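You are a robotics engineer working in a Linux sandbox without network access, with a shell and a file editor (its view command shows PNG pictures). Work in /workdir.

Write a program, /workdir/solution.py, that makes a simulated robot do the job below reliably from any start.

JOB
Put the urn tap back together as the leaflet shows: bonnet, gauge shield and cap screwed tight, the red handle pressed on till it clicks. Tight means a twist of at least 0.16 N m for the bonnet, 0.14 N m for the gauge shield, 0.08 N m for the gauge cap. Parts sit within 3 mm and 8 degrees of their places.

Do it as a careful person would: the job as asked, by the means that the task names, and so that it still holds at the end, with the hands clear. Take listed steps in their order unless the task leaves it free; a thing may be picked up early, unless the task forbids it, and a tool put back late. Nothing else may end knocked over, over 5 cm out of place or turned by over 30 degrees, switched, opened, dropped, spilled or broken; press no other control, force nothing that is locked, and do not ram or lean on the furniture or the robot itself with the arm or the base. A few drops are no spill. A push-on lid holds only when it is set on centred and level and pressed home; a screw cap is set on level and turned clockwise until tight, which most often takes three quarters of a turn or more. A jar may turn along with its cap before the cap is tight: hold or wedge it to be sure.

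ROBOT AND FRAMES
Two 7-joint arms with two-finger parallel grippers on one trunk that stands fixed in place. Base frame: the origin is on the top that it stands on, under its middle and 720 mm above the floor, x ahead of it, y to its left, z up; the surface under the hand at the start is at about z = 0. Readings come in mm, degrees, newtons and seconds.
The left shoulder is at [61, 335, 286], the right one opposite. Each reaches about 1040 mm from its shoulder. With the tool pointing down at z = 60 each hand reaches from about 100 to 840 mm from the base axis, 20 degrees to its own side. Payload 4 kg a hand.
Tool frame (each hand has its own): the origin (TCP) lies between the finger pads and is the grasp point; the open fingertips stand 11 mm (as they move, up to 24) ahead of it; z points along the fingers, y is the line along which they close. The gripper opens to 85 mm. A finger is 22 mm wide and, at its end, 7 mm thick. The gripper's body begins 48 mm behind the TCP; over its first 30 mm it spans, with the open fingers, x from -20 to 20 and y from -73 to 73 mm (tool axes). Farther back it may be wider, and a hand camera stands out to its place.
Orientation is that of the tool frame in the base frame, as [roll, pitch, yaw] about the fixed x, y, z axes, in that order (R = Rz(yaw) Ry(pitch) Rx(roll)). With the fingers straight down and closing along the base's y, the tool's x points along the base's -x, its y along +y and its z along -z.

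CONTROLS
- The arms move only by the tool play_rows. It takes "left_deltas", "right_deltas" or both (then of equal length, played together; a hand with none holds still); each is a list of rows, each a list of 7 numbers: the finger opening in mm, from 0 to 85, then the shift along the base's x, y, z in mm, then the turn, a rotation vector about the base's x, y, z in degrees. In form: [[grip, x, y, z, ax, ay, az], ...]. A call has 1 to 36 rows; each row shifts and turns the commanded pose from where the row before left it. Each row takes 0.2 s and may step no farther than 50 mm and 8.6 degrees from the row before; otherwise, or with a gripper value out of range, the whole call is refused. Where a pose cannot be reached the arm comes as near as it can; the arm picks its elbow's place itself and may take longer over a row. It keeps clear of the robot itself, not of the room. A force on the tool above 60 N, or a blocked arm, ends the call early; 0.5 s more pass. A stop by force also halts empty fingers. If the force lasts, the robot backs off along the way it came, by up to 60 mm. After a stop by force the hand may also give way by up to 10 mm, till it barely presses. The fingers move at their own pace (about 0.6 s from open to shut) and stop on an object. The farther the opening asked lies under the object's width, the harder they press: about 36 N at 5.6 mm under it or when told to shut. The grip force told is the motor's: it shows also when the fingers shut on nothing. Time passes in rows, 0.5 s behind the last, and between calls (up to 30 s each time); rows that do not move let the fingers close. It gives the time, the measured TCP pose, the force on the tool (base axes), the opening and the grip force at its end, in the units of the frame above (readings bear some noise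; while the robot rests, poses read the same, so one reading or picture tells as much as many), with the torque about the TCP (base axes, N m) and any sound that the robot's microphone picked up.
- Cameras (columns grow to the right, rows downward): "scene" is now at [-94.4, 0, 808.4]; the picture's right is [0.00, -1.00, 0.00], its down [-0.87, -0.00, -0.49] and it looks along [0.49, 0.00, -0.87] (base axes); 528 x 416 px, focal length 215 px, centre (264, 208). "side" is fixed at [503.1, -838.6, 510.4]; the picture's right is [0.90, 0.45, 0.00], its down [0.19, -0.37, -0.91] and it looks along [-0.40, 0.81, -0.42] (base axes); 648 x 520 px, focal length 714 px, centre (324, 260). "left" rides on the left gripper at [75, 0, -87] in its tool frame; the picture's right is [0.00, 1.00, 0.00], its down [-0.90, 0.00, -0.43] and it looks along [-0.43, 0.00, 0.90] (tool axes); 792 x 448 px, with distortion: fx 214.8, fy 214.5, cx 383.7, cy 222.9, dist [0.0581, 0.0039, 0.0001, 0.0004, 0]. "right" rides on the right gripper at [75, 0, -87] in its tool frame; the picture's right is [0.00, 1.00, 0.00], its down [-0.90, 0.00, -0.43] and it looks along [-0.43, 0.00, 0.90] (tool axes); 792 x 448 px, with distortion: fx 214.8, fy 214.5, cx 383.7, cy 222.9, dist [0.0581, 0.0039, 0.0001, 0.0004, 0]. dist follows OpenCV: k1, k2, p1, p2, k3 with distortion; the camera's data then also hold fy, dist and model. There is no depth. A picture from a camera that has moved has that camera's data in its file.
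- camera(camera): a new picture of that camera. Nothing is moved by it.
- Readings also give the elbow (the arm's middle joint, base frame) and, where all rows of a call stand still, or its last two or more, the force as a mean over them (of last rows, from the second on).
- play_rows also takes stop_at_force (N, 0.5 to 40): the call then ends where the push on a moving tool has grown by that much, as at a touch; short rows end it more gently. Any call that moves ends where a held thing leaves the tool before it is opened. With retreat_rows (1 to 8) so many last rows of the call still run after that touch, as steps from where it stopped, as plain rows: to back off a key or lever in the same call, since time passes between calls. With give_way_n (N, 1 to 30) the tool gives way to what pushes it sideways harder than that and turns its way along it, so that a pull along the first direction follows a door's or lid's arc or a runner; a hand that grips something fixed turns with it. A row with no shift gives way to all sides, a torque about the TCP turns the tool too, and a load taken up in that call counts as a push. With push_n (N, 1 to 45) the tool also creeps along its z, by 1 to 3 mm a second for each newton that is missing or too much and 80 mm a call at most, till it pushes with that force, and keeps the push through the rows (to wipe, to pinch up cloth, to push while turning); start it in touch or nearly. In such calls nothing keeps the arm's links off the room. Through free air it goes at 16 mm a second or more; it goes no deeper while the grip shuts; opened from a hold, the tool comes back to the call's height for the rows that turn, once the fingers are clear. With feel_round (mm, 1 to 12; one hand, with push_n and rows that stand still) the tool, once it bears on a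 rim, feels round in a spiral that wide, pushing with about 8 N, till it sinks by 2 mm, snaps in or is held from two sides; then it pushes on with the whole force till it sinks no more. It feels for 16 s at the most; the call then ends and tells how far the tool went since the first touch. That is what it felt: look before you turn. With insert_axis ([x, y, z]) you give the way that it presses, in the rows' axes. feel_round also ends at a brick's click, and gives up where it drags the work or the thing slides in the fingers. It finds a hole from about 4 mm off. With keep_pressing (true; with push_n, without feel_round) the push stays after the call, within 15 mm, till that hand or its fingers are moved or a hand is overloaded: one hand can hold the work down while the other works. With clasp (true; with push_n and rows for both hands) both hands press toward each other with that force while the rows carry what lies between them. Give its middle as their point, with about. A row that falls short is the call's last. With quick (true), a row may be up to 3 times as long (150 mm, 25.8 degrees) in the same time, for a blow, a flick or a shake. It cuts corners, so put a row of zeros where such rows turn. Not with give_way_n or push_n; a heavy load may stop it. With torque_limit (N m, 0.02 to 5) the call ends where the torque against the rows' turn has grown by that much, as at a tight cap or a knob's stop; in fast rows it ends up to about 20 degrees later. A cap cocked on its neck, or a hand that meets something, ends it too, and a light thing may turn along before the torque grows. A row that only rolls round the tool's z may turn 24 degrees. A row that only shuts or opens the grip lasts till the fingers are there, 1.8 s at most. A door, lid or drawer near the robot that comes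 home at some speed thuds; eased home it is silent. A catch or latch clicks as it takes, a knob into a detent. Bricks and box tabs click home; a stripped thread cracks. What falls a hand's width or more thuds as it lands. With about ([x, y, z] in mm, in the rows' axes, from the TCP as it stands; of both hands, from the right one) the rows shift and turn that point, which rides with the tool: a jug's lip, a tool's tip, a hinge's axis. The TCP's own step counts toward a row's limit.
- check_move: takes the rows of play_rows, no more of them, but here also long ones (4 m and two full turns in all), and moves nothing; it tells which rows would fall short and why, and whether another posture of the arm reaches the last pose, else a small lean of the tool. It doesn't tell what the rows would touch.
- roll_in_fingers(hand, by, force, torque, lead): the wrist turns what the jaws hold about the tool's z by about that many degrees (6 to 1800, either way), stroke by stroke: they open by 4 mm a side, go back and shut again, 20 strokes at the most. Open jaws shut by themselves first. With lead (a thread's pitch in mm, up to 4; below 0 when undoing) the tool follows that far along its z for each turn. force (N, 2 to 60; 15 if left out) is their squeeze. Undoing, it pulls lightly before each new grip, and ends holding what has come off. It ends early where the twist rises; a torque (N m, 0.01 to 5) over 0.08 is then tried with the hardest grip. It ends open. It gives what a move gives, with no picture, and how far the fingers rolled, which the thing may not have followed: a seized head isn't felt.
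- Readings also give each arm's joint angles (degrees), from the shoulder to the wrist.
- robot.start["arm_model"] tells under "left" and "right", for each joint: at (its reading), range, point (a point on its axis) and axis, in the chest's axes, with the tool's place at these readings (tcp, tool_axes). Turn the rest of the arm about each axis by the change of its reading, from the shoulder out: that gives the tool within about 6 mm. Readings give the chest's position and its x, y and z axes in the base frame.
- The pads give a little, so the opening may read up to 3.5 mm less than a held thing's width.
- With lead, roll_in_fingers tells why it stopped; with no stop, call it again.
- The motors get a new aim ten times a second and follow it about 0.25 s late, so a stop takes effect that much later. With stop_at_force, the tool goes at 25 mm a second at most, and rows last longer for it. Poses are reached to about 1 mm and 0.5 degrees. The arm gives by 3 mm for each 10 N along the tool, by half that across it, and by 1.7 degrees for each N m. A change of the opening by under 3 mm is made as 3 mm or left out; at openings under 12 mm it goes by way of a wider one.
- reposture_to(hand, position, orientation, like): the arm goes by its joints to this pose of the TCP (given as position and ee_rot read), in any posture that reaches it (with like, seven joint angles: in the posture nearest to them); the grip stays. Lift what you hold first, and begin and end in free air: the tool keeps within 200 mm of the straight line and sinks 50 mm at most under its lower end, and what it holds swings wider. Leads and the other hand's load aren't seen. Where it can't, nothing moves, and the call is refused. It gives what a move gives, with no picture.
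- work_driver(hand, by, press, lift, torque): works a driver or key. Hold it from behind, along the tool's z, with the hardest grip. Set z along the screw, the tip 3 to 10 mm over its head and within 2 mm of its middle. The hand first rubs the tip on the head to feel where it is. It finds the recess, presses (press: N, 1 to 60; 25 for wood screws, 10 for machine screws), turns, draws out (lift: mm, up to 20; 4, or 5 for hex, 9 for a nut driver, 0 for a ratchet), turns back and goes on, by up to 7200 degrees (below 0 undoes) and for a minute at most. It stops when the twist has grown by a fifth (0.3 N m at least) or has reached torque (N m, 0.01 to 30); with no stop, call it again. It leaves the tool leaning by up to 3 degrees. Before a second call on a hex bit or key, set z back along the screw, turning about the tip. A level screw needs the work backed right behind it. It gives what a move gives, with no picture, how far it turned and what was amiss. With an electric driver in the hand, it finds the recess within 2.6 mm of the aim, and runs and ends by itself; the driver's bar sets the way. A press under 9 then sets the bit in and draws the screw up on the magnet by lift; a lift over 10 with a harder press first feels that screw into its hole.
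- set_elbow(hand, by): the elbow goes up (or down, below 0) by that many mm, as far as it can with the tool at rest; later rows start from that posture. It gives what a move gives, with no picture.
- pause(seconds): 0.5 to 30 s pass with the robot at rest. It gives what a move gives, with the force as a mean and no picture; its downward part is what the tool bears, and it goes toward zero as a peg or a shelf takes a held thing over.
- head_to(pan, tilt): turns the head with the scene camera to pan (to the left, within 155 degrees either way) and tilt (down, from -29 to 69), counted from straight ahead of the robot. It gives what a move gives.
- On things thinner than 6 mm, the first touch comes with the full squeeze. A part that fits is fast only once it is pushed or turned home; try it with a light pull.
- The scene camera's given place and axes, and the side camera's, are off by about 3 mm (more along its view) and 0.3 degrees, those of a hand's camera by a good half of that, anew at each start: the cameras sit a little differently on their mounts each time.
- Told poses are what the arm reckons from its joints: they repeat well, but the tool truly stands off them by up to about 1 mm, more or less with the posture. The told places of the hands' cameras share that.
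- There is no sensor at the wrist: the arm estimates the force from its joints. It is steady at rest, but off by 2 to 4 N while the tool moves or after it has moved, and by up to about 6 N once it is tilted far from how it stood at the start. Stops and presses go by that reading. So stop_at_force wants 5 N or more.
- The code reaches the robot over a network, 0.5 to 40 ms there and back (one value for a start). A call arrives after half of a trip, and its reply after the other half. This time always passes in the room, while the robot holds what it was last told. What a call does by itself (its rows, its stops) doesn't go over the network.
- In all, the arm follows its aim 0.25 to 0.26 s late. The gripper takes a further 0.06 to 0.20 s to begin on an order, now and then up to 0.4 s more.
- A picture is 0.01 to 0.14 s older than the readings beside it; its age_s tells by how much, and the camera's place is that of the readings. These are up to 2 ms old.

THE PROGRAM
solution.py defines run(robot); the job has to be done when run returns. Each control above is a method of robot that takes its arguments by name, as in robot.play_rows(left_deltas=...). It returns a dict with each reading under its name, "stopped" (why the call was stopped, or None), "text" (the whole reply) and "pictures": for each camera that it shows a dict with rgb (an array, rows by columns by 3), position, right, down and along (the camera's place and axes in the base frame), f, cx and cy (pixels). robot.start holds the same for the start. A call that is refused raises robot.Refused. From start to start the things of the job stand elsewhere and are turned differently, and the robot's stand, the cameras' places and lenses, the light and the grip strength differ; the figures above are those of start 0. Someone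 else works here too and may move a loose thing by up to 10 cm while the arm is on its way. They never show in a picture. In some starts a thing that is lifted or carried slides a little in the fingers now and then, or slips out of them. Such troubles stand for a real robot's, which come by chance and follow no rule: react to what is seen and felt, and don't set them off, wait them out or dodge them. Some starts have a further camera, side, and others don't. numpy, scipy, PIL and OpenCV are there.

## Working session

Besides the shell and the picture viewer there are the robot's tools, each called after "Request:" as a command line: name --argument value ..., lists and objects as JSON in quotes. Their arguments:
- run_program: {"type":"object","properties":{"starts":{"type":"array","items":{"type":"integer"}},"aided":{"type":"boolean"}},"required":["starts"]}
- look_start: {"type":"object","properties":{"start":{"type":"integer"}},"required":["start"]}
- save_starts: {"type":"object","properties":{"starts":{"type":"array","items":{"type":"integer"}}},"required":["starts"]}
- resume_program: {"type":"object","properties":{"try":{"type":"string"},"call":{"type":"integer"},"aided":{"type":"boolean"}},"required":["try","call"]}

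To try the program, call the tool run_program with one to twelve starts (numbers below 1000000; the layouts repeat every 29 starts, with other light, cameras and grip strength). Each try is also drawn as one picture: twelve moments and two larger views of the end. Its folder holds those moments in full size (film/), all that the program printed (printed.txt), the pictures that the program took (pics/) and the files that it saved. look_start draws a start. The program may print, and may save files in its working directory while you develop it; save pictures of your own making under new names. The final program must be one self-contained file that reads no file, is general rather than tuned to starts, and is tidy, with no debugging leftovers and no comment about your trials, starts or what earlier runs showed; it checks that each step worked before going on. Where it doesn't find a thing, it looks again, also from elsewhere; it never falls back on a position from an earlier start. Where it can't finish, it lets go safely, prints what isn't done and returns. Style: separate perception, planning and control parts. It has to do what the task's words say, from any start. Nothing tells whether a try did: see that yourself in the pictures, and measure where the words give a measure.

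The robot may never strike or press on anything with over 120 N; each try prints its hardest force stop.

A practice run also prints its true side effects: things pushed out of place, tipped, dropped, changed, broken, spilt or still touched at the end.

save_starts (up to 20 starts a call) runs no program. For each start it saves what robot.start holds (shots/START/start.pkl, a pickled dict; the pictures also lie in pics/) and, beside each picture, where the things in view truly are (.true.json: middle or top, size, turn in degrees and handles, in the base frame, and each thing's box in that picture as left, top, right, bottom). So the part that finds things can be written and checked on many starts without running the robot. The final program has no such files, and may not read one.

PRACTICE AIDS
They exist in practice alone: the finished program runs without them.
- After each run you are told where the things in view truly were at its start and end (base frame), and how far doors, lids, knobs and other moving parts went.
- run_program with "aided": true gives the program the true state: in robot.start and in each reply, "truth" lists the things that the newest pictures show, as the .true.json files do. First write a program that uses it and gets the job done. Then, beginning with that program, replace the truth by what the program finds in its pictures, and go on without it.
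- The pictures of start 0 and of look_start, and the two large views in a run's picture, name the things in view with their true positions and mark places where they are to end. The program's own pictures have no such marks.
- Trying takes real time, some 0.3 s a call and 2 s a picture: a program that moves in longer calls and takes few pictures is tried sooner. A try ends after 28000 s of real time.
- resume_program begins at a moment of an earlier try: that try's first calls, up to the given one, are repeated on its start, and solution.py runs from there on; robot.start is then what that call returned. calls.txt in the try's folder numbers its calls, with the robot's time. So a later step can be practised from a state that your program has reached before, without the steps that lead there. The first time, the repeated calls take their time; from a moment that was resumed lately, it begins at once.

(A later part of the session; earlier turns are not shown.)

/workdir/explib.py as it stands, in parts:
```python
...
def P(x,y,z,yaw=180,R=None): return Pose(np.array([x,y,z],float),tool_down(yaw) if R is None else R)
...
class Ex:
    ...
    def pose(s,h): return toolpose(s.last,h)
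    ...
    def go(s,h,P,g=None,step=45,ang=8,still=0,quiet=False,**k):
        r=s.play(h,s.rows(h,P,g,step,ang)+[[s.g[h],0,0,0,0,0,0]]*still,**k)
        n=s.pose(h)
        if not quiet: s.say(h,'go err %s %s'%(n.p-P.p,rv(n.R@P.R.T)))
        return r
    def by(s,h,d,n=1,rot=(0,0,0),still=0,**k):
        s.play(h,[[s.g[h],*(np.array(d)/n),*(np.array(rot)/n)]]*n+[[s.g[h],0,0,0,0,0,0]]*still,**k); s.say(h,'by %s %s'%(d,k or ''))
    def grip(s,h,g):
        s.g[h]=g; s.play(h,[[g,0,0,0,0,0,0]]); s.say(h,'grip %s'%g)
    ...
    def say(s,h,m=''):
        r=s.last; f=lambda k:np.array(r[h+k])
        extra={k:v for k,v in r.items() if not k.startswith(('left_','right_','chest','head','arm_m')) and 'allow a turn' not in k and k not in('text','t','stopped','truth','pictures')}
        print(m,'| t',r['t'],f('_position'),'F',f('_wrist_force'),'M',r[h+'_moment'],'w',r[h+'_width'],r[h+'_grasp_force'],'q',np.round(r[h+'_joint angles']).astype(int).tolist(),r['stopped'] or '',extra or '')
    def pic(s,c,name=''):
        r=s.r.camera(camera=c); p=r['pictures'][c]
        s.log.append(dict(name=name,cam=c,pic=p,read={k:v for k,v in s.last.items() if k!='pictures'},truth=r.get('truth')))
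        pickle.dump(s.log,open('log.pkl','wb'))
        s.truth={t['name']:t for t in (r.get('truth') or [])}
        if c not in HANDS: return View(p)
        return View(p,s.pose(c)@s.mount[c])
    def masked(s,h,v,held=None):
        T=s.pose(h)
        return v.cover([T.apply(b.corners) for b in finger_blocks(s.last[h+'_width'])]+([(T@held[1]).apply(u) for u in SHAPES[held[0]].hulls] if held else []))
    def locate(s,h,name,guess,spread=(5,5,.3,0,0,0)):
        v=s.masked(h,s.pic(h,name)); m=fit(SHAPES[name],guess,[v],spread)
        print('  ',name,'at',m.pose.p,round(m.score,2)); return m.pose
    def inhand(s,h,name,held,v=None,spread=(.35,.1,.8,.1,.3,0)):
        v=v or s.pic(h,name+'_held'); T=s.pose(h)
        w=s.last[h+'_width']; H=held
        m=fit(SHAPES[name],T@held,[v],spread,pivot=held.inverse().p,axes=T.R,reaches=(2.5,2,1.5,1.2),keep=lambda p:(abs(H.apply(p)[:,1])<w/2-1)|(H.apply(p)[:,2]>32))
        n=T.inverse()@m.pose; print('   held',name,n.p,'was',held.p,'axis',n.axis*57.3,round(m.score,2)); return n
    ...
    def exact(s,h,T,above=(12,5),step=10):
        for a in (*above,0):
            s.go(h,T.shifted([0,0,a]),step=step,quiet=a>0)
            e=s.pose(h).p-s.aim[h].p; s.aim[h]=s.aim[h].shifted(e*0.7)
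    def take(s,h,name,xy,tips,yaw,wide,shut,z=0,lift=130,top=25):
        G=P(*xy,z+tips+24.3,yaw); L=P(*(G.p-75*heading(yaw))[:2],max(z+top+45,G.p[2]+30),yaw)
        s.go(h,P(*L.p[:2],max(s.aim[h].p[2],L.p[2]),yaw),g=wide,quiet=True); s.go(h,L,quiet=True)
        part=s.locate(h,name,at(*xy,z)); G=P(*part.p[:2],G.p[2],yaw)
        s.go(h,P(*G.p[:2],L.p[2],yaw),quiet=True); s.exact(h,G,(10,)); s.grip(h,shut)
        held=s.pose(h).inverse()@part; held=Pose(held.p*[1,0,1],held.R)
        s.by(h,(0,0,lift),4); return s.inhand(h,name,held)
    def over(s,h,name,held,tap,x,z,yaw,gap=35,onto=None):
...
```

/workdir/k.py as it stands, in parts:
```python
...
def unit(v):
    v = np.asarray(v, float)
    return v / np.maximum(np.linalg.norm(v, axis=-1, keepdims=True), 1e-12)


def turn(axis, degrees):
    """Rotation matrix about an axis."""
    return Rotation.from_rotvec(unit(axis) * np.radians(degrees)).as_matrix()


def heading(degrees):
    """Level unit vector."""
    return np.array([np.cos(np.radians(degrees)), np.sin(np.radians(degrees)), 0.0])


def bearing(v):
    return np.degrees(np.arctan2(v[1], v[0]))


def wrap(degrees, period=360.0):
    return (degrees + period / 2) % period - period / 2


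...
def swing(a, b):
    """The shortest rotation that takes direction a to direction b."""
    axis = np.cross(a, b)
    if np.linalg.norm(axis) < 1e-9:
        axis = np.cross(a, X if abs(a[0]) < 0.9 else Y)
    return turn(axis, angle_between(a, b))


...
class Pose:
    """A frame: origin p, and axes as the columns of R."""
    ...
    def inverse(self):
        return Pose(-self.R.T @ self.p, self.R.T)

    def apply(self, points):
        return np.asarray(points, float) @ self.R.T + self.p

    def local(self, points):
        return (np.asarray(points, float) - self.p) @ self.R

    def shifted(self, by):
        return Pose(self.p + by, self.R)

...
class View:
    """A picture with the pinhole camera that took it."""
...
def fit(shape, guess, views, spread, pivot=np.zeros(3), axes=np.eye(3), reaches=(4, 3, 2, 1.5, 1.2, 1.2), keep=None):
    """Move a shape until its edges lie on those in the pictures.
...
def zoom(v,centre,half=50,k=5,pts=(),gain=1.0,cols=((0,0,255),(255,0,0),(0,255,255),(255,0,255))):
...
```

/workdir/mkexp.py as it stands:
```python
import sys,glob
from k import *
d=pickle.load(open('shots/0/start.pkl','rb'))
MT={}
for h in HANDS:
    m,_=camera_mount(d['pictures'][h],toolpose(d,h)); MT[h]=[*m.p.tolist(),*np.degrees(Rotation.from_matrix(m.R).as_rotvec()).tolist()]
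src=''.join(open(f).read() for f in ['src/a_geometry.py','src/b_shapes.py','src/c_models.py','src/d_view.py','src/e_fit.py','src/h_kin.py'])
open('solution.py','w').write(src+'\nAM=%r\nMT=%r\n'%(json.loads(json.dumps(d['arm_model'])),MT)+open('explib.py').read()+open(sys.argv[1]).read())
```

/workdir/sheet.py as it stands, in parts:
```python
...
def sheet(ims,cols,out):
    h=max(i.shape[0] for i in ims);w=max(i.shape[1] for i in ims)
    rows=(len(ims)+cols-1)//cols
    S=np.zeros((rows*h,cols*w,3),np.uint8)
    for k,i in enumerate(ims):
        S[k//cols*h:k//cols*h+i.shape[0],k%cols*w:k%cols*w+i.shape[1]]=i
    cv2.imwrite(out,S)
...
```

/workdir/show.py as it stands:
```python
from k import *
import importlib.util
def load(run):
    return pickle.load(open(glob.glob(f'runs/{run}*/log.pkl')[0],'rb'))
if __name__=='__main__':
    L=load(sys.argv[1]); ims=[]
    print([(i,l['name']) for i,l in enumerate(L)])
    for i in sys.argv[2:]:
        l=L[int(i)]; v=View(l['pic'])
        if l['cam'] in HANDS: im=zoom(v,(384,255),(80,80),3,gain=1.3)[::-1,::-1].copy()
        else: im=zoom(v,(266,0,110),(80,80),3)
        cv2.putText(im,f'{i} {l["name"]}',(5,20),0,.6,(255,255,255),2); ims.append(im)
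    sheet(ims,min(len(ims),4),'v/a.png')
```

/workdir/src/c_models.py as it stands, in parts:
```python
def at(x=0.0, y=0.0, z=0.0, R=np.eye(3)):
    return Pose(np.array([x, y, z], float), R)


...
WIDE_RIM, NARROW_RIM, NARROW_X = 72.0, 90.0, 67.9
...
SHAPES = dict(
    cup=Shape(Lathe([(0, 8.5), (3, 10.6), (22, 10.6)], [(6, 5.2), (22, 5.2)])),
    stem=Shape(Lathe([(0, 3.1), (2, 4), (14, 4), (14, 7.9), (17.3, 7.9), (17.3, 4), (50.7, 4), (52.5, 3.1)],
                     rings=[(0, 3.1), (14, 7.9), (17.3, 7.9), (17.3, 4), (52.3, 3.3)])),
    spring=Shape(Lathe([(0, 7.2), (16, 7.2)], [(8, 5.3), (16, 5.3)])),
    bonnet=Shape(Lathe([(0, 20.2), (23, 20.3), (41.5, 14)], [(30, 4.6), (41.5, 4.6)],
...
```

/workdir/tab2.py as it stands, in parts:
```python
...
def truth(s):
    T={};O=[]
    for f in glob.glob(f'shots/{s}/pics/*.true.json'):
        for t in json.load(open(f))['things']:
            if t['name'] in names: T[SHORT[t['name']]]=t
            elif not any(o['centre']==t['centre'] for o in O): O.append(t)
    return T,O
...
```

Request:
resume_program --try "014_start0" --call 163 --aided true

```text
start 0: the program ran to its end; ended at 292 s after 47 calls; force stops 0; side effects: none; picture: runs/017_start0/film.png
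truly, at the start (base frame, mm): seat cup middle [189.0, -318.0, 11.0], turned 25.0 degrees; valve stem middle [200.0, 214.0, 26.0], turned -23.0 degrees; valve spring middle [101.0, -91.0, 8.0], turned -131.0 degrees; gauge seal middle [194.0, -164.0, 4.0], turned -141.0 degrees; sight tube middle [284.0, 138.0, 54.0], turned -91.0 degrees; bonnet middle [179.0, -99.0, 21.0], turned -130.0 degrees; tap handle middle [218.0, 79.0, 9.0], turned 73.0 degrees; gauge shield middle [403.0, 322.0, 14.0], turned -158.0 degrees; gauge cap middle [247.0, -179.0, 8.0], turned 151.0 degrees; leaflet middle [489.0, -24.0, 133.0], turned -91.0 degrees; wash jet middle [303.0, -375.0, 17.0], turned -91.0 degrees; spacer bush middle [371.0, -367.0, 8.0], turned -91.0 degrees; wash jet middle [258.0, -374.0, 17.0], turned -91.0 degrees; wash jet middle [302.0, -419.0, 17.0], turned -91.0 degrees; wash jet middle [257.0, -418.0, 17.0], turned -91.0 degrees; wash jet middle [213.0, -373.0, 17.0], turned -91.0 degrees
truly, at the end (base frame, mm): valve stem middle [265.0, 24.0, 92.0], turned -22.0 degrees; gauge seal middle [265.0, -44.0, 91.0], turned -161.0 degrees; sight tube middle [60.0, -58.0, 7.0], turned 9.0 degrees; bonnet middle [266.0, 24.0, 85.0], turned -92.0 degrees; tap handle middle [218.0, 79.0, 9.0], turned 73.0 degrees; gauge shield middle [403.0, 322.0, 14.0], turned -158.0 degrees; gauge cap middle [247.0, -179.0, 8.0], turned 151.0 degrees; leaflet middle [489.0, -24.0, 133.0], turned -91.0 degrees; draining block middle [284.0, 163.0, 9.0], turned -91.0 degrees; leaflet middle [541.0, -674.0, 133.0], turned -91.0 degrees; wash arm middle [315.0, -672.0, 13.0], turned -91.0 degrees; wash jet middle [302.0, -419.0, 17.0], turned -91.0 degrees; rinse arm middle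 [387.0, -673.0, 10.0], turned -91.0 degrees; wash jet middle [257.0, -418.0, 17.0], turned -91.0 degrees; thrust washer middle [370.0, -432.0, 3.0], turned -91.0 degrees; wash jet middle [212.0, -417.0, 17.0], turned -91.0 degrees
]  
go err [ 0.3  0.2 -0.2] [-0.1  0.  -0.2] | t 275.4 [284.3 178.2 169.8] F [-0.7 -0.7  1.3] M [0.08, -0.17, 0.03] w 40.3 0.1 q [10, 8, -27, 128, 5, 45, 50]  
   tube at [282.8 138.1   4.1] 0.81
go err [0.6 0.2 0.1] [ 0.1 -0.  -0.2] | t 276.2 [283.4 138.3 170.1] F [-0.6  0.8 -0.1] M [-0.15, -0.11, 0.1] w 40.3 0.1 q [16, 12, -28, 124, 8, 46, 41]  
go err [0.5 0.7 0.7] [-0.1 -0.1 -0.2] | t 278.7 [283.3 138.8 104.7] F [-0.4  0.4  0.8] M [-0.17, -0.07, 0.13] w 40.0 0.0 q [21, 21, -24, 130, 16, 32, 33]  
grip 10 | t 280.6 [283.4 138.9 104.6] F [-0.6  0.5  0.9] M [-0.2, -0.13, 0.12] w 14.0 20.6 q [21, 21, -24, 130, 16, 32, 33]  
by (0, 0, 30)  | t 281.7 [282.8 138.7 134.8] F [-0.3  0.4 -2.4] M [-0.06, -0.12, 0.06] w 14.0 21.0 q [18, 16, -27, 128, 12, 38, 37]  
by (0, 0, 120)  | t 282.9 [282.8 138.4 254.5] F [ 0.1  0.1 -0.9] M [-0.01, -0.07, 0.0] w 14.0 20.5 q [12, 3, -30, 114, 2, 63, 48]  
   held tube [  0.2  -0.2 100.8] was [  0.6   0.  100.5] axis [  0.3  -0.7 -57.3] 0.42
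go err [ 0.   0.4 -0.2] [-0.1 -0.1 -0.2] | t 284.6 [265.  -44.2 249.8] F [0.  1.1 0. ] M [-0.16, 0.01, 0.04] w 14.0 20.6 q [37, 23, -34, 93, 14, 68, 16]  
   held tube [  0.7  -0.1 100.9] was [  0.2  -0.2 100.8] axis [  0.1  -0.8 -57.3] 0.5
   tap [265.5  23.4  -0.5] [ -0.1  -0.2 -90.7] 0.6
go err [-0.  -0.6  3.4] [-0.3 -0.3 -0.2] | t 288.4 [264.5 -44.1 197. ] F [ 1.  -0.6  7.8] M [0.06, 0.14, 0.04] w 14.0 20.0 q [38, 26, -33, 99, 16, 59, 14]  
   part bottom from goal [ 0.5 -1.1  6.4]
by (0, 0, -4) {'stop_at_force': 5} | t 289.5 [265.  -44.4 197. ] F [ 1.1 -0.7  2.2] M [0.13, 0.2, 0.1] w 14.0 20.0 q [38, 26, -33, 99, 16, 59, 14] stopped in row 3 (left hand): the force on the tool changed by as much as was asked; the commanded pose now lies on the row's line, as far along as the tool got {'stopped in row 3 (left hand)': "the force on the tool changed by as much as was asked; the commanded pose now lies on the row's line, as far along as the tool got"}
bottom [69.3  0.8 96.4]
grip 30 | t 290.7 [265.  -44.4 197. ] F [ 1.1 -0.8  0.9] M [0.08, 0.17, 0.08] w 29.9 0.0 q [38, 26, -33, 99, 16, 59, 14]  
by (0, 0, 60)  | t 291.9 [264.7 -43.5 257.6] F [-0.5  0.  -2.3] M [-0.09, -0.04, 0.0] w 29.9 0.0 q [37, 22, -34, 93, 13, 69, 16]  
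{'name': 'sight tube', 'centre': [60.0, -58.0, 7.0], 'size': [14.0, 14.0, 100.0], 'yaw': 9.0, 'tilt': 90, 'foot_top_z': [-2.0, 15.0]} {'name': 'gauge seal', 'centre': [265.0, -44.0, 91.0], 'size': [14.0, 14.0, 8.0], 'yaw': -161.0, 'tilt': 27, 'foot_top_z': [84.0, 98.0]}
```

```bash
cd /workdir && head -n 22 runs/017_start0/printed.txt | cut -c1-260; python3 show.py 017 0 1 2 3 4 5
```

```text
by (0, 0, 110)  | t 253.9 [265.1  23.  204.9] F [-0.2  1.2 -1.2] M [-0.15, -0.1, -0.01] w 60.8 0.0 q [27, 20, -38, 108, 15, 57, 52]  
[[-0.6 -0.8  0. ]
 [-0.8  0.6  0. ]
 [-0.  -0.  -1. ]]
go err [-0.5 -0.2  0.2] [-0.   0.1 -0. ] | t 255.9 [ 229.5 -100.2  220.2] F [-0.5  1.3 -0.3] M [-0.18, 0.04, -0.04] w 60.8 0.1 q [52, 28, -24, 90, 12, 65, -9]  
   seal at [ 193.6 -164.5    0.1] 0.86
go err [ 0.1 -0.3  0. ] [-0.   0.1 -0.1] | t 261.0 [ 193.7 -164.8   26.3] F [-1.8  0.7  1.1] M [-0.08, -0.15, 0.11] w 29.5 0.0 q [64, 49, -18, 92, 20, 43, -21]  
grip 8 | t 262.5 [ 193.7 -164.8   26.2] F [-1.8  0.6  1.1] M [-0.08, -0.16, 0.11] w 11.9 19.9 q [64, 49, -18, 92, 20, 43, -21]  
by (0, 0, 150)  | t 263.8 [ 193.9 -164.3  176.8] F [-1.5  0.1 -2.3] M [-0.01, -0.3, 0.01] w 11.9 19.8 q [61, 36, -23, 84, 15, 63, -16]  
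   held seal [-0.7 -0.  25.7] was [-0.3 -0.  26.1] axis [  0.1   0.1 -57.3] 0.41
   held seal [-0.8  0.  26. ] was [-0.7 -0.  25.7] axis [  0.1   0.1 -57.3] 0.5
   tap [265.8  23.3   0.9] [ -0.1  -0.1 -90.7] 0.6
go err [-0.4 -0.2 -0.3] [-0.  -0.  -0.2] | t 268.5 [264.5 -45.4 119.7] F [-0.2  0.8  1.6] M [-0.07, -0.01, 0.15] w 11.9 19.3 q [43, 32, -27, 105, 19, 47, 11]  
   part bottom from goal [-0.4 -0.2  2.7]
by (0, 0, -4) {'stop_at_force': 5} | t 269.9 [264.6 -45.5 116.5] F [0.  1.1 1.4] M [-0.23, -0.04, 0.11] w 11.9 20.0 q [43, 33, -26, 105, 19, 46, 11]  
bottom [68.2 -0.3 89.5]
grip 25 | t 270.9 [265.4 -45.4 116.4] F [-0.3  1.   0.9] M [-0.27, -0.1, 0.14] w 25.2 0.1 q [43, 33, -26, 105, 19, 46, 11]  
by (0, 0, 60)  | t 272.0 [265.5 -44.3 177. ] F [-1.  -0.8 -1.5] M [0.03, -0.17, 0.01] w 25.2 0.0 q [41, 27, -29, 101, 16, 56, 14]  
by (0, 75, 0)  | t 273.2 [264.7  30.3 176. ] F [-0.2 -0.7 -0.2] M [0.09, -0.15, -0.07] w 25.2 0.0 q [32, 20, -30, 112, 13, 51, 21]  
{'name': 'gauge seal', 'centre': [265.0, -44.0, 91.0], 'size': [14.0, 14.0, 8.0], 'yaw': -162.0, 'tilt': 29, 'foot_top_z': [84.0, 98.0]}
go err [0.7 1.  0.9] [-0.2 -0.1 -0.1] | t 274.5 [284.7 139.  220.9] F [-0.6 -0.6 -0.1] M [0.07, -0.14, 0.02] w 40.3 0.2 q [13, 6, -29, 119, 4, 56, 46]  
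go err [ 0.3  0.2 -0.2] [-0.1  0.  -0.2] | t 275.4 [284.3 178.2 169.8] F [-0.7 -0.7  1.3] M [0.08, -0.17, 0.03] w 40.3 0.1 q [10, 8, -27, 128, 5, 45, 50]  
[(0, 'seal'), (1, 'seal_held'), (2, 'hover'), (3, 'over'), (4, 'in'), (5, 'after'), (6, 'tube'), (7, 'tube_held'), (8, 'hover'), (9, 'in'), (10, 'after'), (11, '')]
```

View /workdir/v/a.png

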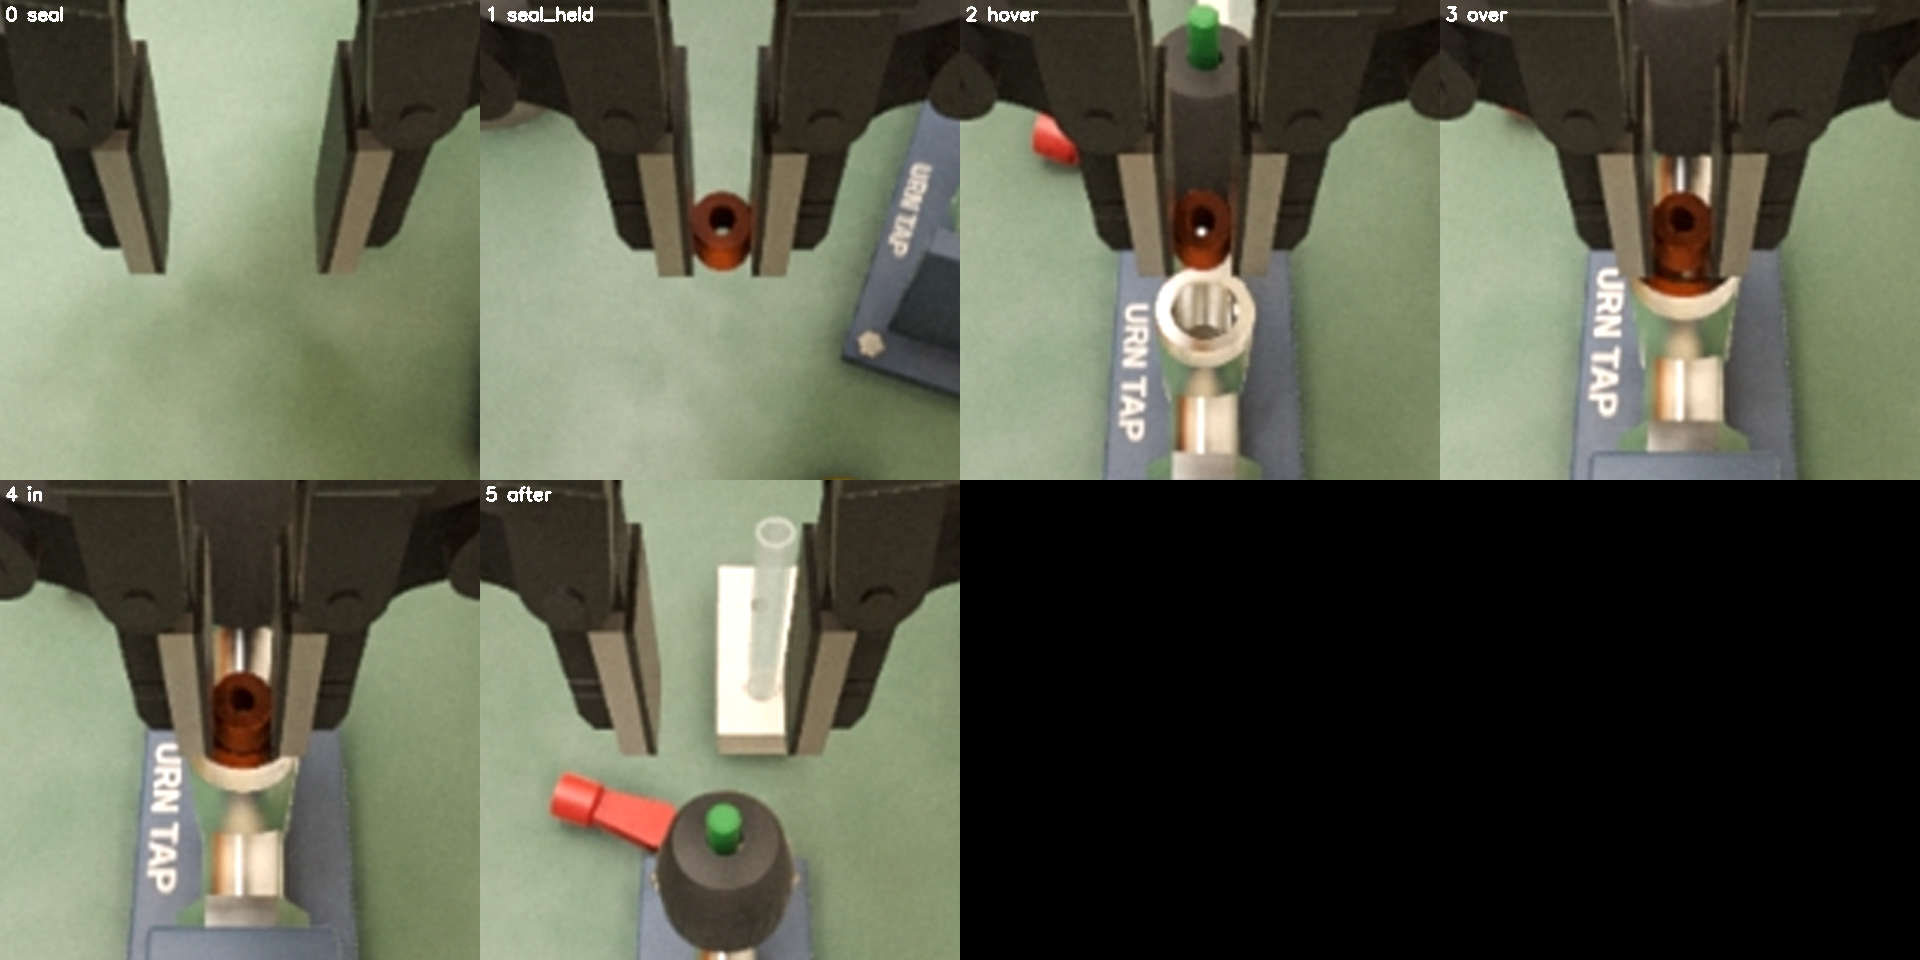

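```bash
cd /workdir && cat > e7.py <<'E'
TAP0=Pose(np.array([266,23.3,0]),turn(Z,-90.8))
def run(robot):
    x=Ex(robot); h='left'; tap=TAP0
    x.by(h,(0,0,110),3)
    x.go(h,P(230,-100,220,290))
    held=x.take(h,'seal',(194,-164),4,290,30,8,lift=150,top=10)
    held,tap=x.over(h,'seal',held,tap,NARROW_X,90,270,gap=30)
    x.pic(h,'over')
    x.by(h,(0,0,-9),6,stop_at_force=5); print('bottom',tap.local((x.pose(h)@held).p))
    x.pic(h,'in'); x.grip(h,25); x.by(h,(0,0,60),3); x.by(h,(0,55,0),3); x.pic(h,'after'); print(x.truth.get('gauge seal'))
    x.go(h,P(284,138,220,270),g=40)
    x.go(h,P(284,138+40,170,270)); tube=x.locate(h,'tube',at(284,138,4),(5,5,.5,1,1,0))
    x.go(h,P(*tube.p[:2],170,270)); x.exact(h,P(*tube.p[:2],104,270),(10,)); x.grip(h,10)
    held=x.pose(h).inverse()@tube; held=Pose(held.p*[1,0,1],held.R)
    x.by(h,(0,0,30),3); x.by(h,(0,0,120),3); held=x.inhand(h,'tube',held)
    x.go(h,P(*tap.apply([NARROW_X,0,0])[:2],250,270))
    held,tap=x.over(h,'tube',held,tap,NARROW_X,90,270,gap=20)
    for k in range(14):
        x.by(h,(0,0,-4),2,stop_at_force=5,still=1); print('bottom',tap.local((x.pose(h)@held).p))
        if x.last['stopped'] or x.last['left_wrist_force'][2]>8: break
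    x.pic(h,'in'); x.grip(h,30); x.by(h,(0,0,60),3); x.pic(h,'after'); x.pic('side'); print(x.truth.get('sight tube'),x.truth.get('gauge seal'))
E
sed -i "s/r\['stopped'\] or '',extra or '')/(r['stopped'] or '')[:60],{k[:30]:str(v)[:80] for k,v in extra.items() if not k.startswith('stopped')} or '')/" explib.py; python3 mkexp.py e7.py
```

```text
(no output)
```

Request:
resume_program --try "014_start0" --call 163 --aided true

```text
start 0: the program ran to its end; ended at 302 s after 52 calls; force stops 0; side effects: none; picture: runs/018_start0/film.png
truly, at the start (base frame, mm): seat cup middle [189.0, -318.0, 11.0], turned 25.0 degrees; valve stem middle [200.0, 214.0, 26.0], turned -23.0 degrees; valve spring middle [101.0, -91.0, 8.0], turned -131.0 degrees; gauge seal middle [194.0, -164.0, 4.0], turned -141.0 degrees; sight tube middle [284.0, 138.0, 54.0], turned -91.0 degrees; bonnet middle [179.0, -99.0, 21.0], turned -130.0 degrees; tap handle middle [218.0, 79.0, 9.0], turned 73.0 degrees; gauge shield middle [403.0, 322.0, 14.0], turned -158.0 degrees; gauge cap middle [247.0, -179.0, 8.0], turned 151.0 degrees; leaflet middle [489.0, -24.0, 133.0], turned -91.0 degrees; wash jet middle [303.0, -375.0, 17.0], turned -91.0 degrees; spacer bush middle [371.0, -367.0, 8.0], turned -91.0 degrees; wash jet middle [258.0, -374.0, 17.0], turned -91.0 degrees; wash jet middle [302.0, -419.0, 17.0], turned -91.0 degrees; wash jet middle [257.0, -418.0, 17.0], turned -91.0 degrees; wash jet middle [213.0, -373.0, 17.0], turned -91.0 degrees
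truly, at the end (base frame, mm): valve stem middle [265.0, 24.0, 92.0], turned -22.0 degrees; sight tube middle [265.0, -45.0, 124.0], turned -91.0 degrees; bonnet middle [266.0, 24.0, 85.0], turned -92.0 degrees; tap handle middle [218.0, 79.0, 9.0], turned 73.0 degrees; gauge shield middle [403.0, 322.0, 14.0], turned -158.0 degrees; gauge cap middle [247.0, -179.0, 8.0], turned 151.0 degrees; leaflet middle [489.0, -24.0, 133.0], turned -91.0 degrees; draining block middle [284.0, 163.0, 9.0], turned -90.0 degrees; leaflet middle [541.0, -674.0, 133.0], turned -91.0 degrees; wash arm middle [315.0, -672.0, 13.0], turned -91.0 degrees; wash jet middle [302.0, -419.0, 17.0], turned -91.0 degrees; rinse arm middle [387.0, -673.0, 10.0], turned -91.0 degrees; wash jet middle [258.0, -374.0, 17.0], turned -91.0 degrees; wash jet middle [257.0, -418.0, 17.0], turned -91.0 degrees; wash jet middle [303.0, -375.0, 17.0], turned -91.0 degrees; wash jet middle [213.0, -373.0, 17.0], turned -91.0 degrees
(0, 0, 30)  | t 285.1 [285.8 137.7 134.6] F [-0.9  0.  -2.5] M [0.02, -0.23, -0.01] w 14.0 21.5 q [18, 17, -27, 127, 12, 38, 37]  
by (0, 0, 120)  | t 286.4 [285.7 137.8 254.6] F [-1.7 -0.4 -0.4] M [0.03, -0.3, 0.01] w 14.0 20.7 q [12, 3, -29, 114, 2, 63, 48]  
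   held tube [  0.    0.3 100.1] was [  0.3  -0.  100. ] axis [  0.3   1.  -57.3] 0.43
go err [ 0.5 -1.2  0.1] [-0.  -0.  -0.2] | t 288.0 [265.5 -45.8 250.1] F [-0.2  1.  -0.2] M [-0.21, 0.01, 0.09] w 14.0 21.0 q [37, 23, -34, 93, 14, 68, 16]  
   held tube [  0.2   0.2 100.2] was [  0.    0.3 100.1] axis [  0.2   1.1 -57.3] 0.49
   tap [265.6  23.   -0.1] [ -0.1  -0.2 -90.6] 0.63
go err [ 0.1 -0.3  0.5] [-0.1  0.  -0.2] | t 292.6 [265.  -44.7 193.9] F [-0.5  0.3  1.3] M [-0.06, -0.05, 0.11] w 14.0 20.9 q [38, 26, -32, 99, 16, 59, 14]  
   part bottom from goal [ 0.1 -0.5  3.5]
by (0, 0, -4) {'stop_at_force': 5} | t 293.8 [264.9 -44.6 189.7] F [-0.4  0.   0.7] M [-0.03, -0.06, 0.16] w 14.0 20.6 q [38, 27, -32, 100, 16, 58, 13]  
bottom [68.3 -0.  89.3]
by (0, 0, -4) {'stop_at_force': 5} | t 294.9 [265.  -44.8 185.3] F [-0.3 -0.1  0.7] M [-0.04, -0.11, 0.13] w 14.0 20.8 q [39, 27, -32, 100, 17, 57, 13]  
bottom [68.5  0.1 84.9]
by (0, 0, -4) {'stop_at_force': 5} | t 296.1 [264.9 -44.4 181.5] F [-0.6 -0.8  1.3] M [0.11, -0.06, 0.18] w 14.0 20.9 q [39, 27, -32, 100, 17, 57, 13]  
bottom [68.1 -0.  81.1]
by (0, 0, -4) {'stop_at_force': 5} | t 297.2 [265.1 -44.6 177.6] F [-0.6 -0.1  1.6] M [0.01, -0.09, 0.21] w 14.0 21.2 q [39, 28, -32, 101, 17, 56, 13]  
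bottom [68.3  0.2 77.2]
by (0, 0, -4) {'stop_at_force': 5} | t 298.3 [264.8 -44.8 174.3] F [-1.4  0.1  2.6] M [0.06, -0.2, 0.25] w 14.0 20.9 q [39, 28, -32, 101, 17, 56, 12]  
bottom [68.5 -0.1 73.9]
by (0, 0, -4) {'stop_at_force': 5} | t 299.4 [265.  -45.1 173.2] F [-1.   0.2  1.7] M [0.06, -0.17, 0.22] w 14.0 21.0 q [39, 28, -32, 101, 18, 56, 12] stopped in row 3 (left hand): the force on the tool changed  
bottom [68.8  0.1 72.8]
grip 30 | t 300.6 [265.  -45.1 173.3] F [-1.   0.2  1.6] M [0.07, -0.16, 0.21] w 29.9 0.1 q [39, 28, -32, 101, 18, 56, 12]  
by (0, 0, 60)  | t 301.8 [264.5 -44.4 233.9] F [ 0.5 -1.3 -1.3] M [0.17, 0.06, -0.03] w 29.9 0.1 q [37, 24, -34, 95, 14, 65, 15]  
{'name': 'sight tube', 'centre': [265.0, -45.0, 124.0], 'size': [14.0, 14.0, 100.0], 'yaw': -91.0, 'tilt': 0, 'foot_top_z': [74.0, 174.0]} {'name': 'gauge seal', 'centre': [265.0, -44.0, 70.0], 'size': [14.0, 14.0, 8.0], 'yaw': 167.0, 'tilt': 0, 'foot_top_z': [66.0, 74.0]}
```

```bash
cd /workdir && head -n 19 runs/018_start0/printed.txt | cut -c1-220 | tail -n 15; cat > t13.py <<'E'
from show import *
L=load('018'); ims=[]
for i,c in ((3,None),(4,None),(5,(265,-44.6,85)),(6,(284,138,70)),(7,None),(8,None),(9,None),(10,None)):
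    v=View(L[i]['pic']); im=zoom(v,c or (384,230),(80,80),3,gain=1.2)[::-1,::-1].copy(); cv2.putText(im,f'{i} {L[i]["name"]}',(5,20),0,.6,(255,255,255),2); ims.append(im)
sheet(ims,4,'v/a.png')
E
python3 t13.py
```

```text
grip 8 | t 262.8 [ 194.2 -164.1   28.6] F [-1.3  0.6  0.7] M [-0.07, -0.17, 0.05] w 11.9 19.7 q [64, 48, -18, 92, 20, 43, -21]  
by (0, 0, 150)  | t 264.9 [ 193.8 -164.1  177.5] F [-0.7 -0.1 -1.1] M [-0.03, -0.1, 0.02] w 11.9 19.9 q [61, 36, -23, 84, 15, 63, -16]  
   held seal [ 0.1  0.  28.5] was [ 0.2  0.  28.4] axis [  0.1   0.1 -57.3] 0.4
   held seal [-0.2  0.1 28.3] was [ 0.1  0.  28.5] axis [  0.2   0.1 -57.3] 0.67
   tap [265.7  23.3   0.9] [ -0.1  -0.1 -90.6] 0.65
go err [-0.8  0.9 -0.1] [-0.1  0.  -0.2] | t 270.4 [264.2 -43.8 122.3] F [0.4 0.8 1.2] M [-0.12, 0.0, 0.08] w 11.9 19.7 q [43, 32, -27, 105, 19, 47, 11]  
   part bottom from goal [-0.8  0.8  2.9]
by (0, 0, -9) {'stop_at_force': 5} | t 272.2 [264.3 -44.1 114.7] F [-0.7  0.9  4.6] M [-0.09, -0.08, 0.09] w 11.9 19.3 q [43, 33, -26, 106, 20, 46, 11]  
bottom [67.4 -0.7 85.3]
grip 25 | t 273.2 [264.2 -44.  112.4] F [-0.1 -0.7  0.4] M [0.11, 0.02, 0.03] w 25.2 0.0 q [43, 33, -26, 106, 20, 46, 11]  
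by (0, 0, 60)  | t 275.1 [265.  -44.  172.5] F [ 0.3  0.1 -0.5] M [-0.04, 0.01, 0.02] w 25.2 0.0 q [41, 28, -29, 101, 16, 55, 14]  
by (0, 55, 0)  | t 276.2 [264.   11.2 172.4] F [-0.7 -1.8 -0.6] M [0.22, -0.26, 0.1] w 25.2 0.1 q [34, 22, -30, 110, 14, 51, 19]  
{'name': 'gauge seal', 'centre': [265.0, -44.0, 70.0], 'size': [14.0, 14.0, 8.0], 'yaw': 167.0, 'tilt': 0, 'foot_top_z': [66.0, 74.0]}
go err [-0.3  0.3 -0.5] [-0.3 -0.2 -0.2] | t 277.6 [283.7 138.3 219.5] F [-0.4 -0.5  0.1] M [-0.2, -0.03, 0.04] w 40.3 0.2 q [13, 6, -29, 119, 3, 56, 46]  
go err [ 0.   0.1 -1. ] [-0.1 -0.1 -0.2] | t 278.7 [284.  178.1 169. ] F [ 0.1 -0.5  0. ] M [0.06, -0.05, 0.09] w 40.3 0.1 q [10, 8, -27, 128, 5, 44, 50]  
```

View /workdir/v/a.png

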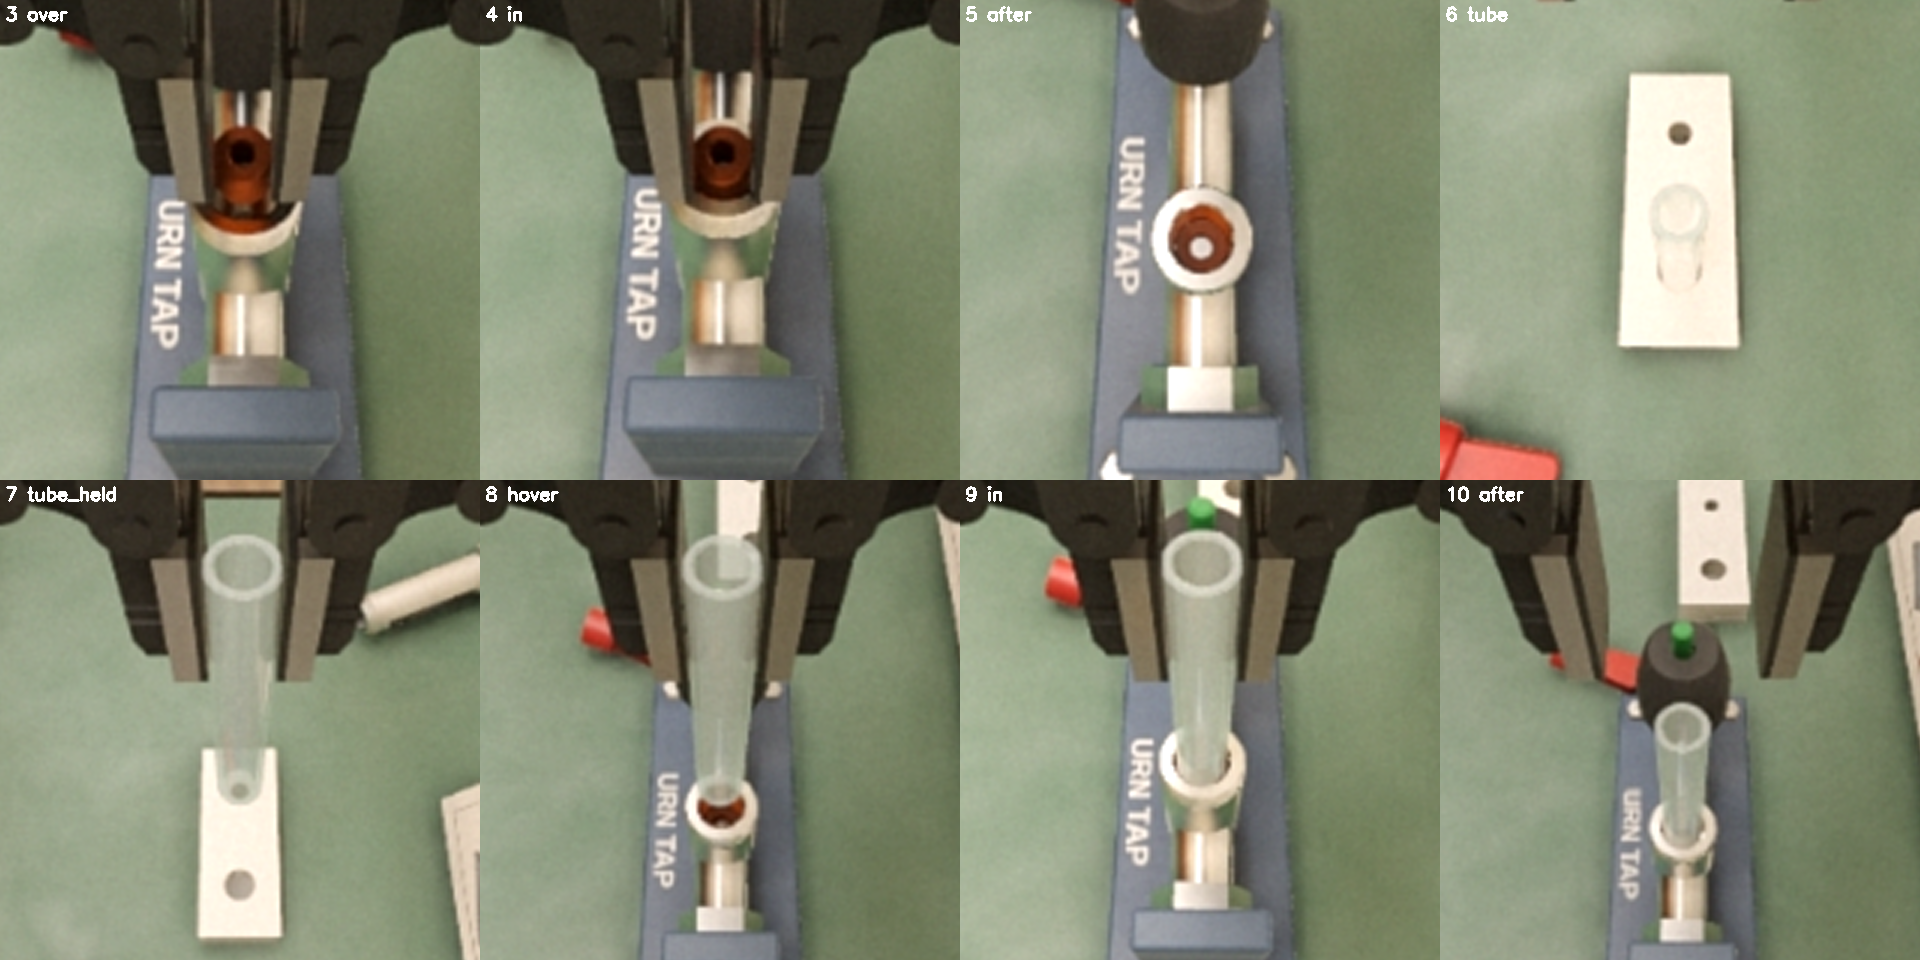

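```bash
cd /workdir && tail -n 2 runs/018_start0/calls.txt; cat >> explib.py <<'E'
    def lying(s,h,name,xy,yaws,zc,sc,dip,cam):
        s.go(h,P(*(np.array([*xy,0])-75*heading(cam))[:2],max(s.aim[h].p[2],130),cam),g=50,quiet=True); s.go(h,P(*s.aim[h].p[:2],110,cam),quiet=True)
        v=s.masked(h,s.pic(h,name)); best=None
        for y in yaws:
            u=heading(y)*np.cos(np.radians(dip))-Z*np.sin(np.radians(dip)); R=np.column_stack([heading(y+90),np.cross(u,heading(y+90)),u])
            m=fit(SHAPES[name],Pose(np.array([*xy,zc])-sc*u,R),[v],(4,4,.3,0,0,6),pivot=np.array([0,0,sc]))
            if best is None or m.score>best.score: best=m
        print('  lying',name,best.pose.p,bearing(best.pose.axis),round(best.score,2)); return best.pose
    def lean_take(s,h,name,part,alpha,s0,wide,shut):
        u=unit(part.axis*[1,1,0]); a=np.radians(alpha)
        z=-Z*np.cos(a)-u*np.sin(a); xx=-u*np.cos(a)+Z*np.sin(a); R=np.column_stack([xx,np.cross(z,xx),z])
        c=part.apply([0,0,s0]); c[2]=2.0
        G=Pose(c-R@[-11,0,24.3],R)
        s.go(h,Pose(G.p+[0,0,100],R),g=wide); s.exact(h,G,(30,10),step=25); s.grip(h,shut)
        held=s.pose(h).inverse()@part; held=Pose(held.p*[1,0,1],held.R)
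        s.by(h,(0,0,120),4); return s.inhand(h,name,held,spread=(.8,.1,.8,.3,2,.3))
    def stand(s,h,name,held,xy,yaw,wide):
        T=s.pose(h); R=swing((T@held).axis,Z)@T.R; R=turn(Z,yaw-bearing(R[:,2]))@R
        G=Pose(np.array([*xy,0])-R@held.p,R)
        s.go(h,Pose(np.array([*G.p[:2],s.aim[h].p[2]+30]),R)); s.go(h,G.shifted([0,0,30]),quiet=True)
        held=s.inhand(h,name,held,spread=(.8,.1,.8,.3,2,.3))
        s.go(h,G.shifted([0,0,6]),quiet=True); s.by(h,(0,0,-9),9,stop_at_force=5); print('  bottom',(s.pose(h)@held).p,(s.pose(h)@held).axis*57.3)
        s.pic(h,'stood'); s.grip(h,wide); s.by(h,-50*R[:,2],3); s.by(h,(0,0,60),2); s.pic(h,'left'); s.pic('side')
        return (G@held)
E
cat > e8.py <<'E'
TAP0=Pose(np.array([266,23.3,0]),turn(Z,-90.8))
def run(robot):
    x=Ex(robot); h='left'; tap=TAP0
    x.go(h,P(280,200,260,315),quiet=True);x.go(h,P(330,322,200,0),quiet=True)
    part=x.lying(h,'shield',(403,322),(-158,-68,22,112),14.3,48,3,0)
    if abs(wrap(bearing(part.axis)-180))>100: print('away'); 
    held=x.lean_take(h,'shield',part,45,80,45,0)
    st=x.stand(h,'shield',held,(420,300),-20,50); print(x.truth.get('gauge shield'))
E
python3 mkexp.py e8.py; python3 - <<'E'
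from show import *
L=load('006')
v=View(L[29]['pic']); print(L[29]['read']['left_position'])
for y in (-158,-68,22,112):
    dip=3;u=heading(y)*np.cos(np.radians(dip))-Z*np.sin(np.radians(dip)); R=np.column_stack([heading(y+90),np.cross(u,heading(y+90)),u])
    m=fit(SHAPES['shield'],Pose(np.array([403,322,14.3])-48*u,R),[v],(4,4,.3,0,0,6),pivot=np.array([0,0,48])); print(y,m.score,m.pose.p,bearing(m.pose.axis))
E
```

```text
214 301.8 s camera
215 301.9 s camera
[393.5, 348.8, 72.8]
-158 0.6514986078601965 [448.53 341.35  17.02] -157.57013333189613
-68 0.00015311819315032366 [385.19 366.5   16.81] -68.10491994524298
22 0.3231842026407305 [361.04 303.87  16.85] 24.11698650795523
112 0.0 [420.96 277.56  16.81] 112.0
```

```bash
cd /workdir && cat > e8.py <<'E'
TAP0=Pose(np.array([266,23.3,0]),turn(Z,-90.8))
def run(robot):
    x=Ex(robot); h='left'; tap=TAP0
    x.go(h,P(280,200,260,315),quiet=True);x.go(h,P(330,322,200,22),quiet=True)
    part=x.lying(h,'shield',(403,322),(-158,),14.3,48,3,22)
    c=part.apply([0,0,48]); x.go(h,P(*c[:2],90,22),quiet=True); x.go(h,P(*c[:2],28,22),step=20); x.grip(h,0)
    x.go(h,P(*c[:2],90,22),quiet=True); x.go(h,P(430,380,90,-90),quiet=True); x.go(h,P(430,380,29,-90),step=20); x.grip(h,50); x.by(h,(0,0,80),2)
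    part=x.lying(h,'shield',(430,380),(90,),14.3,48,3,-90)
    held=x.lean_take(h,'shield',part,45,80,45,0)
    st=x.stand(h,'shield',held,(430,380),90,50); print(x.truth.get('gauge shield'))
    x.go(h,P(430,380,200,-90),quiet=True)
    held=x.take(h,'shield',(430,380),76,-90,45,0,lift=190,top=100)
    x.go(h,P(*tap.apply([NARROW_X,0,0])[:2],320,270))
    held,tap=x.over(h,'shield',held,tap,NARROW_X,174,270,gap=20,onto=('tube',74,50))
    x.pic(h,'over')
    x.by(h,(0,0,-10),5,stop_at_force=5); x.pic(h,'on')
    x.by(h,(0,0,-70),14,stop_at_force=5); x.pic(h,'mid'); print('bottom',tap.local((x.pose(h)@held).p))
    for k in range(8):
        x.by(h,(0,0,-4),2,stop_at_force=5,still=1); print('bottom',tap.local((x.pose(h)@held).p))
        if x.last['stopped'] or x.last['left_wrist_force'][2]>8: break
    x.pic(h,'in'); x.pic('side'); print(x.truth.get('gauge shield'))
E
python3 mkexp.py e8.py
```

```text
(no output)
```

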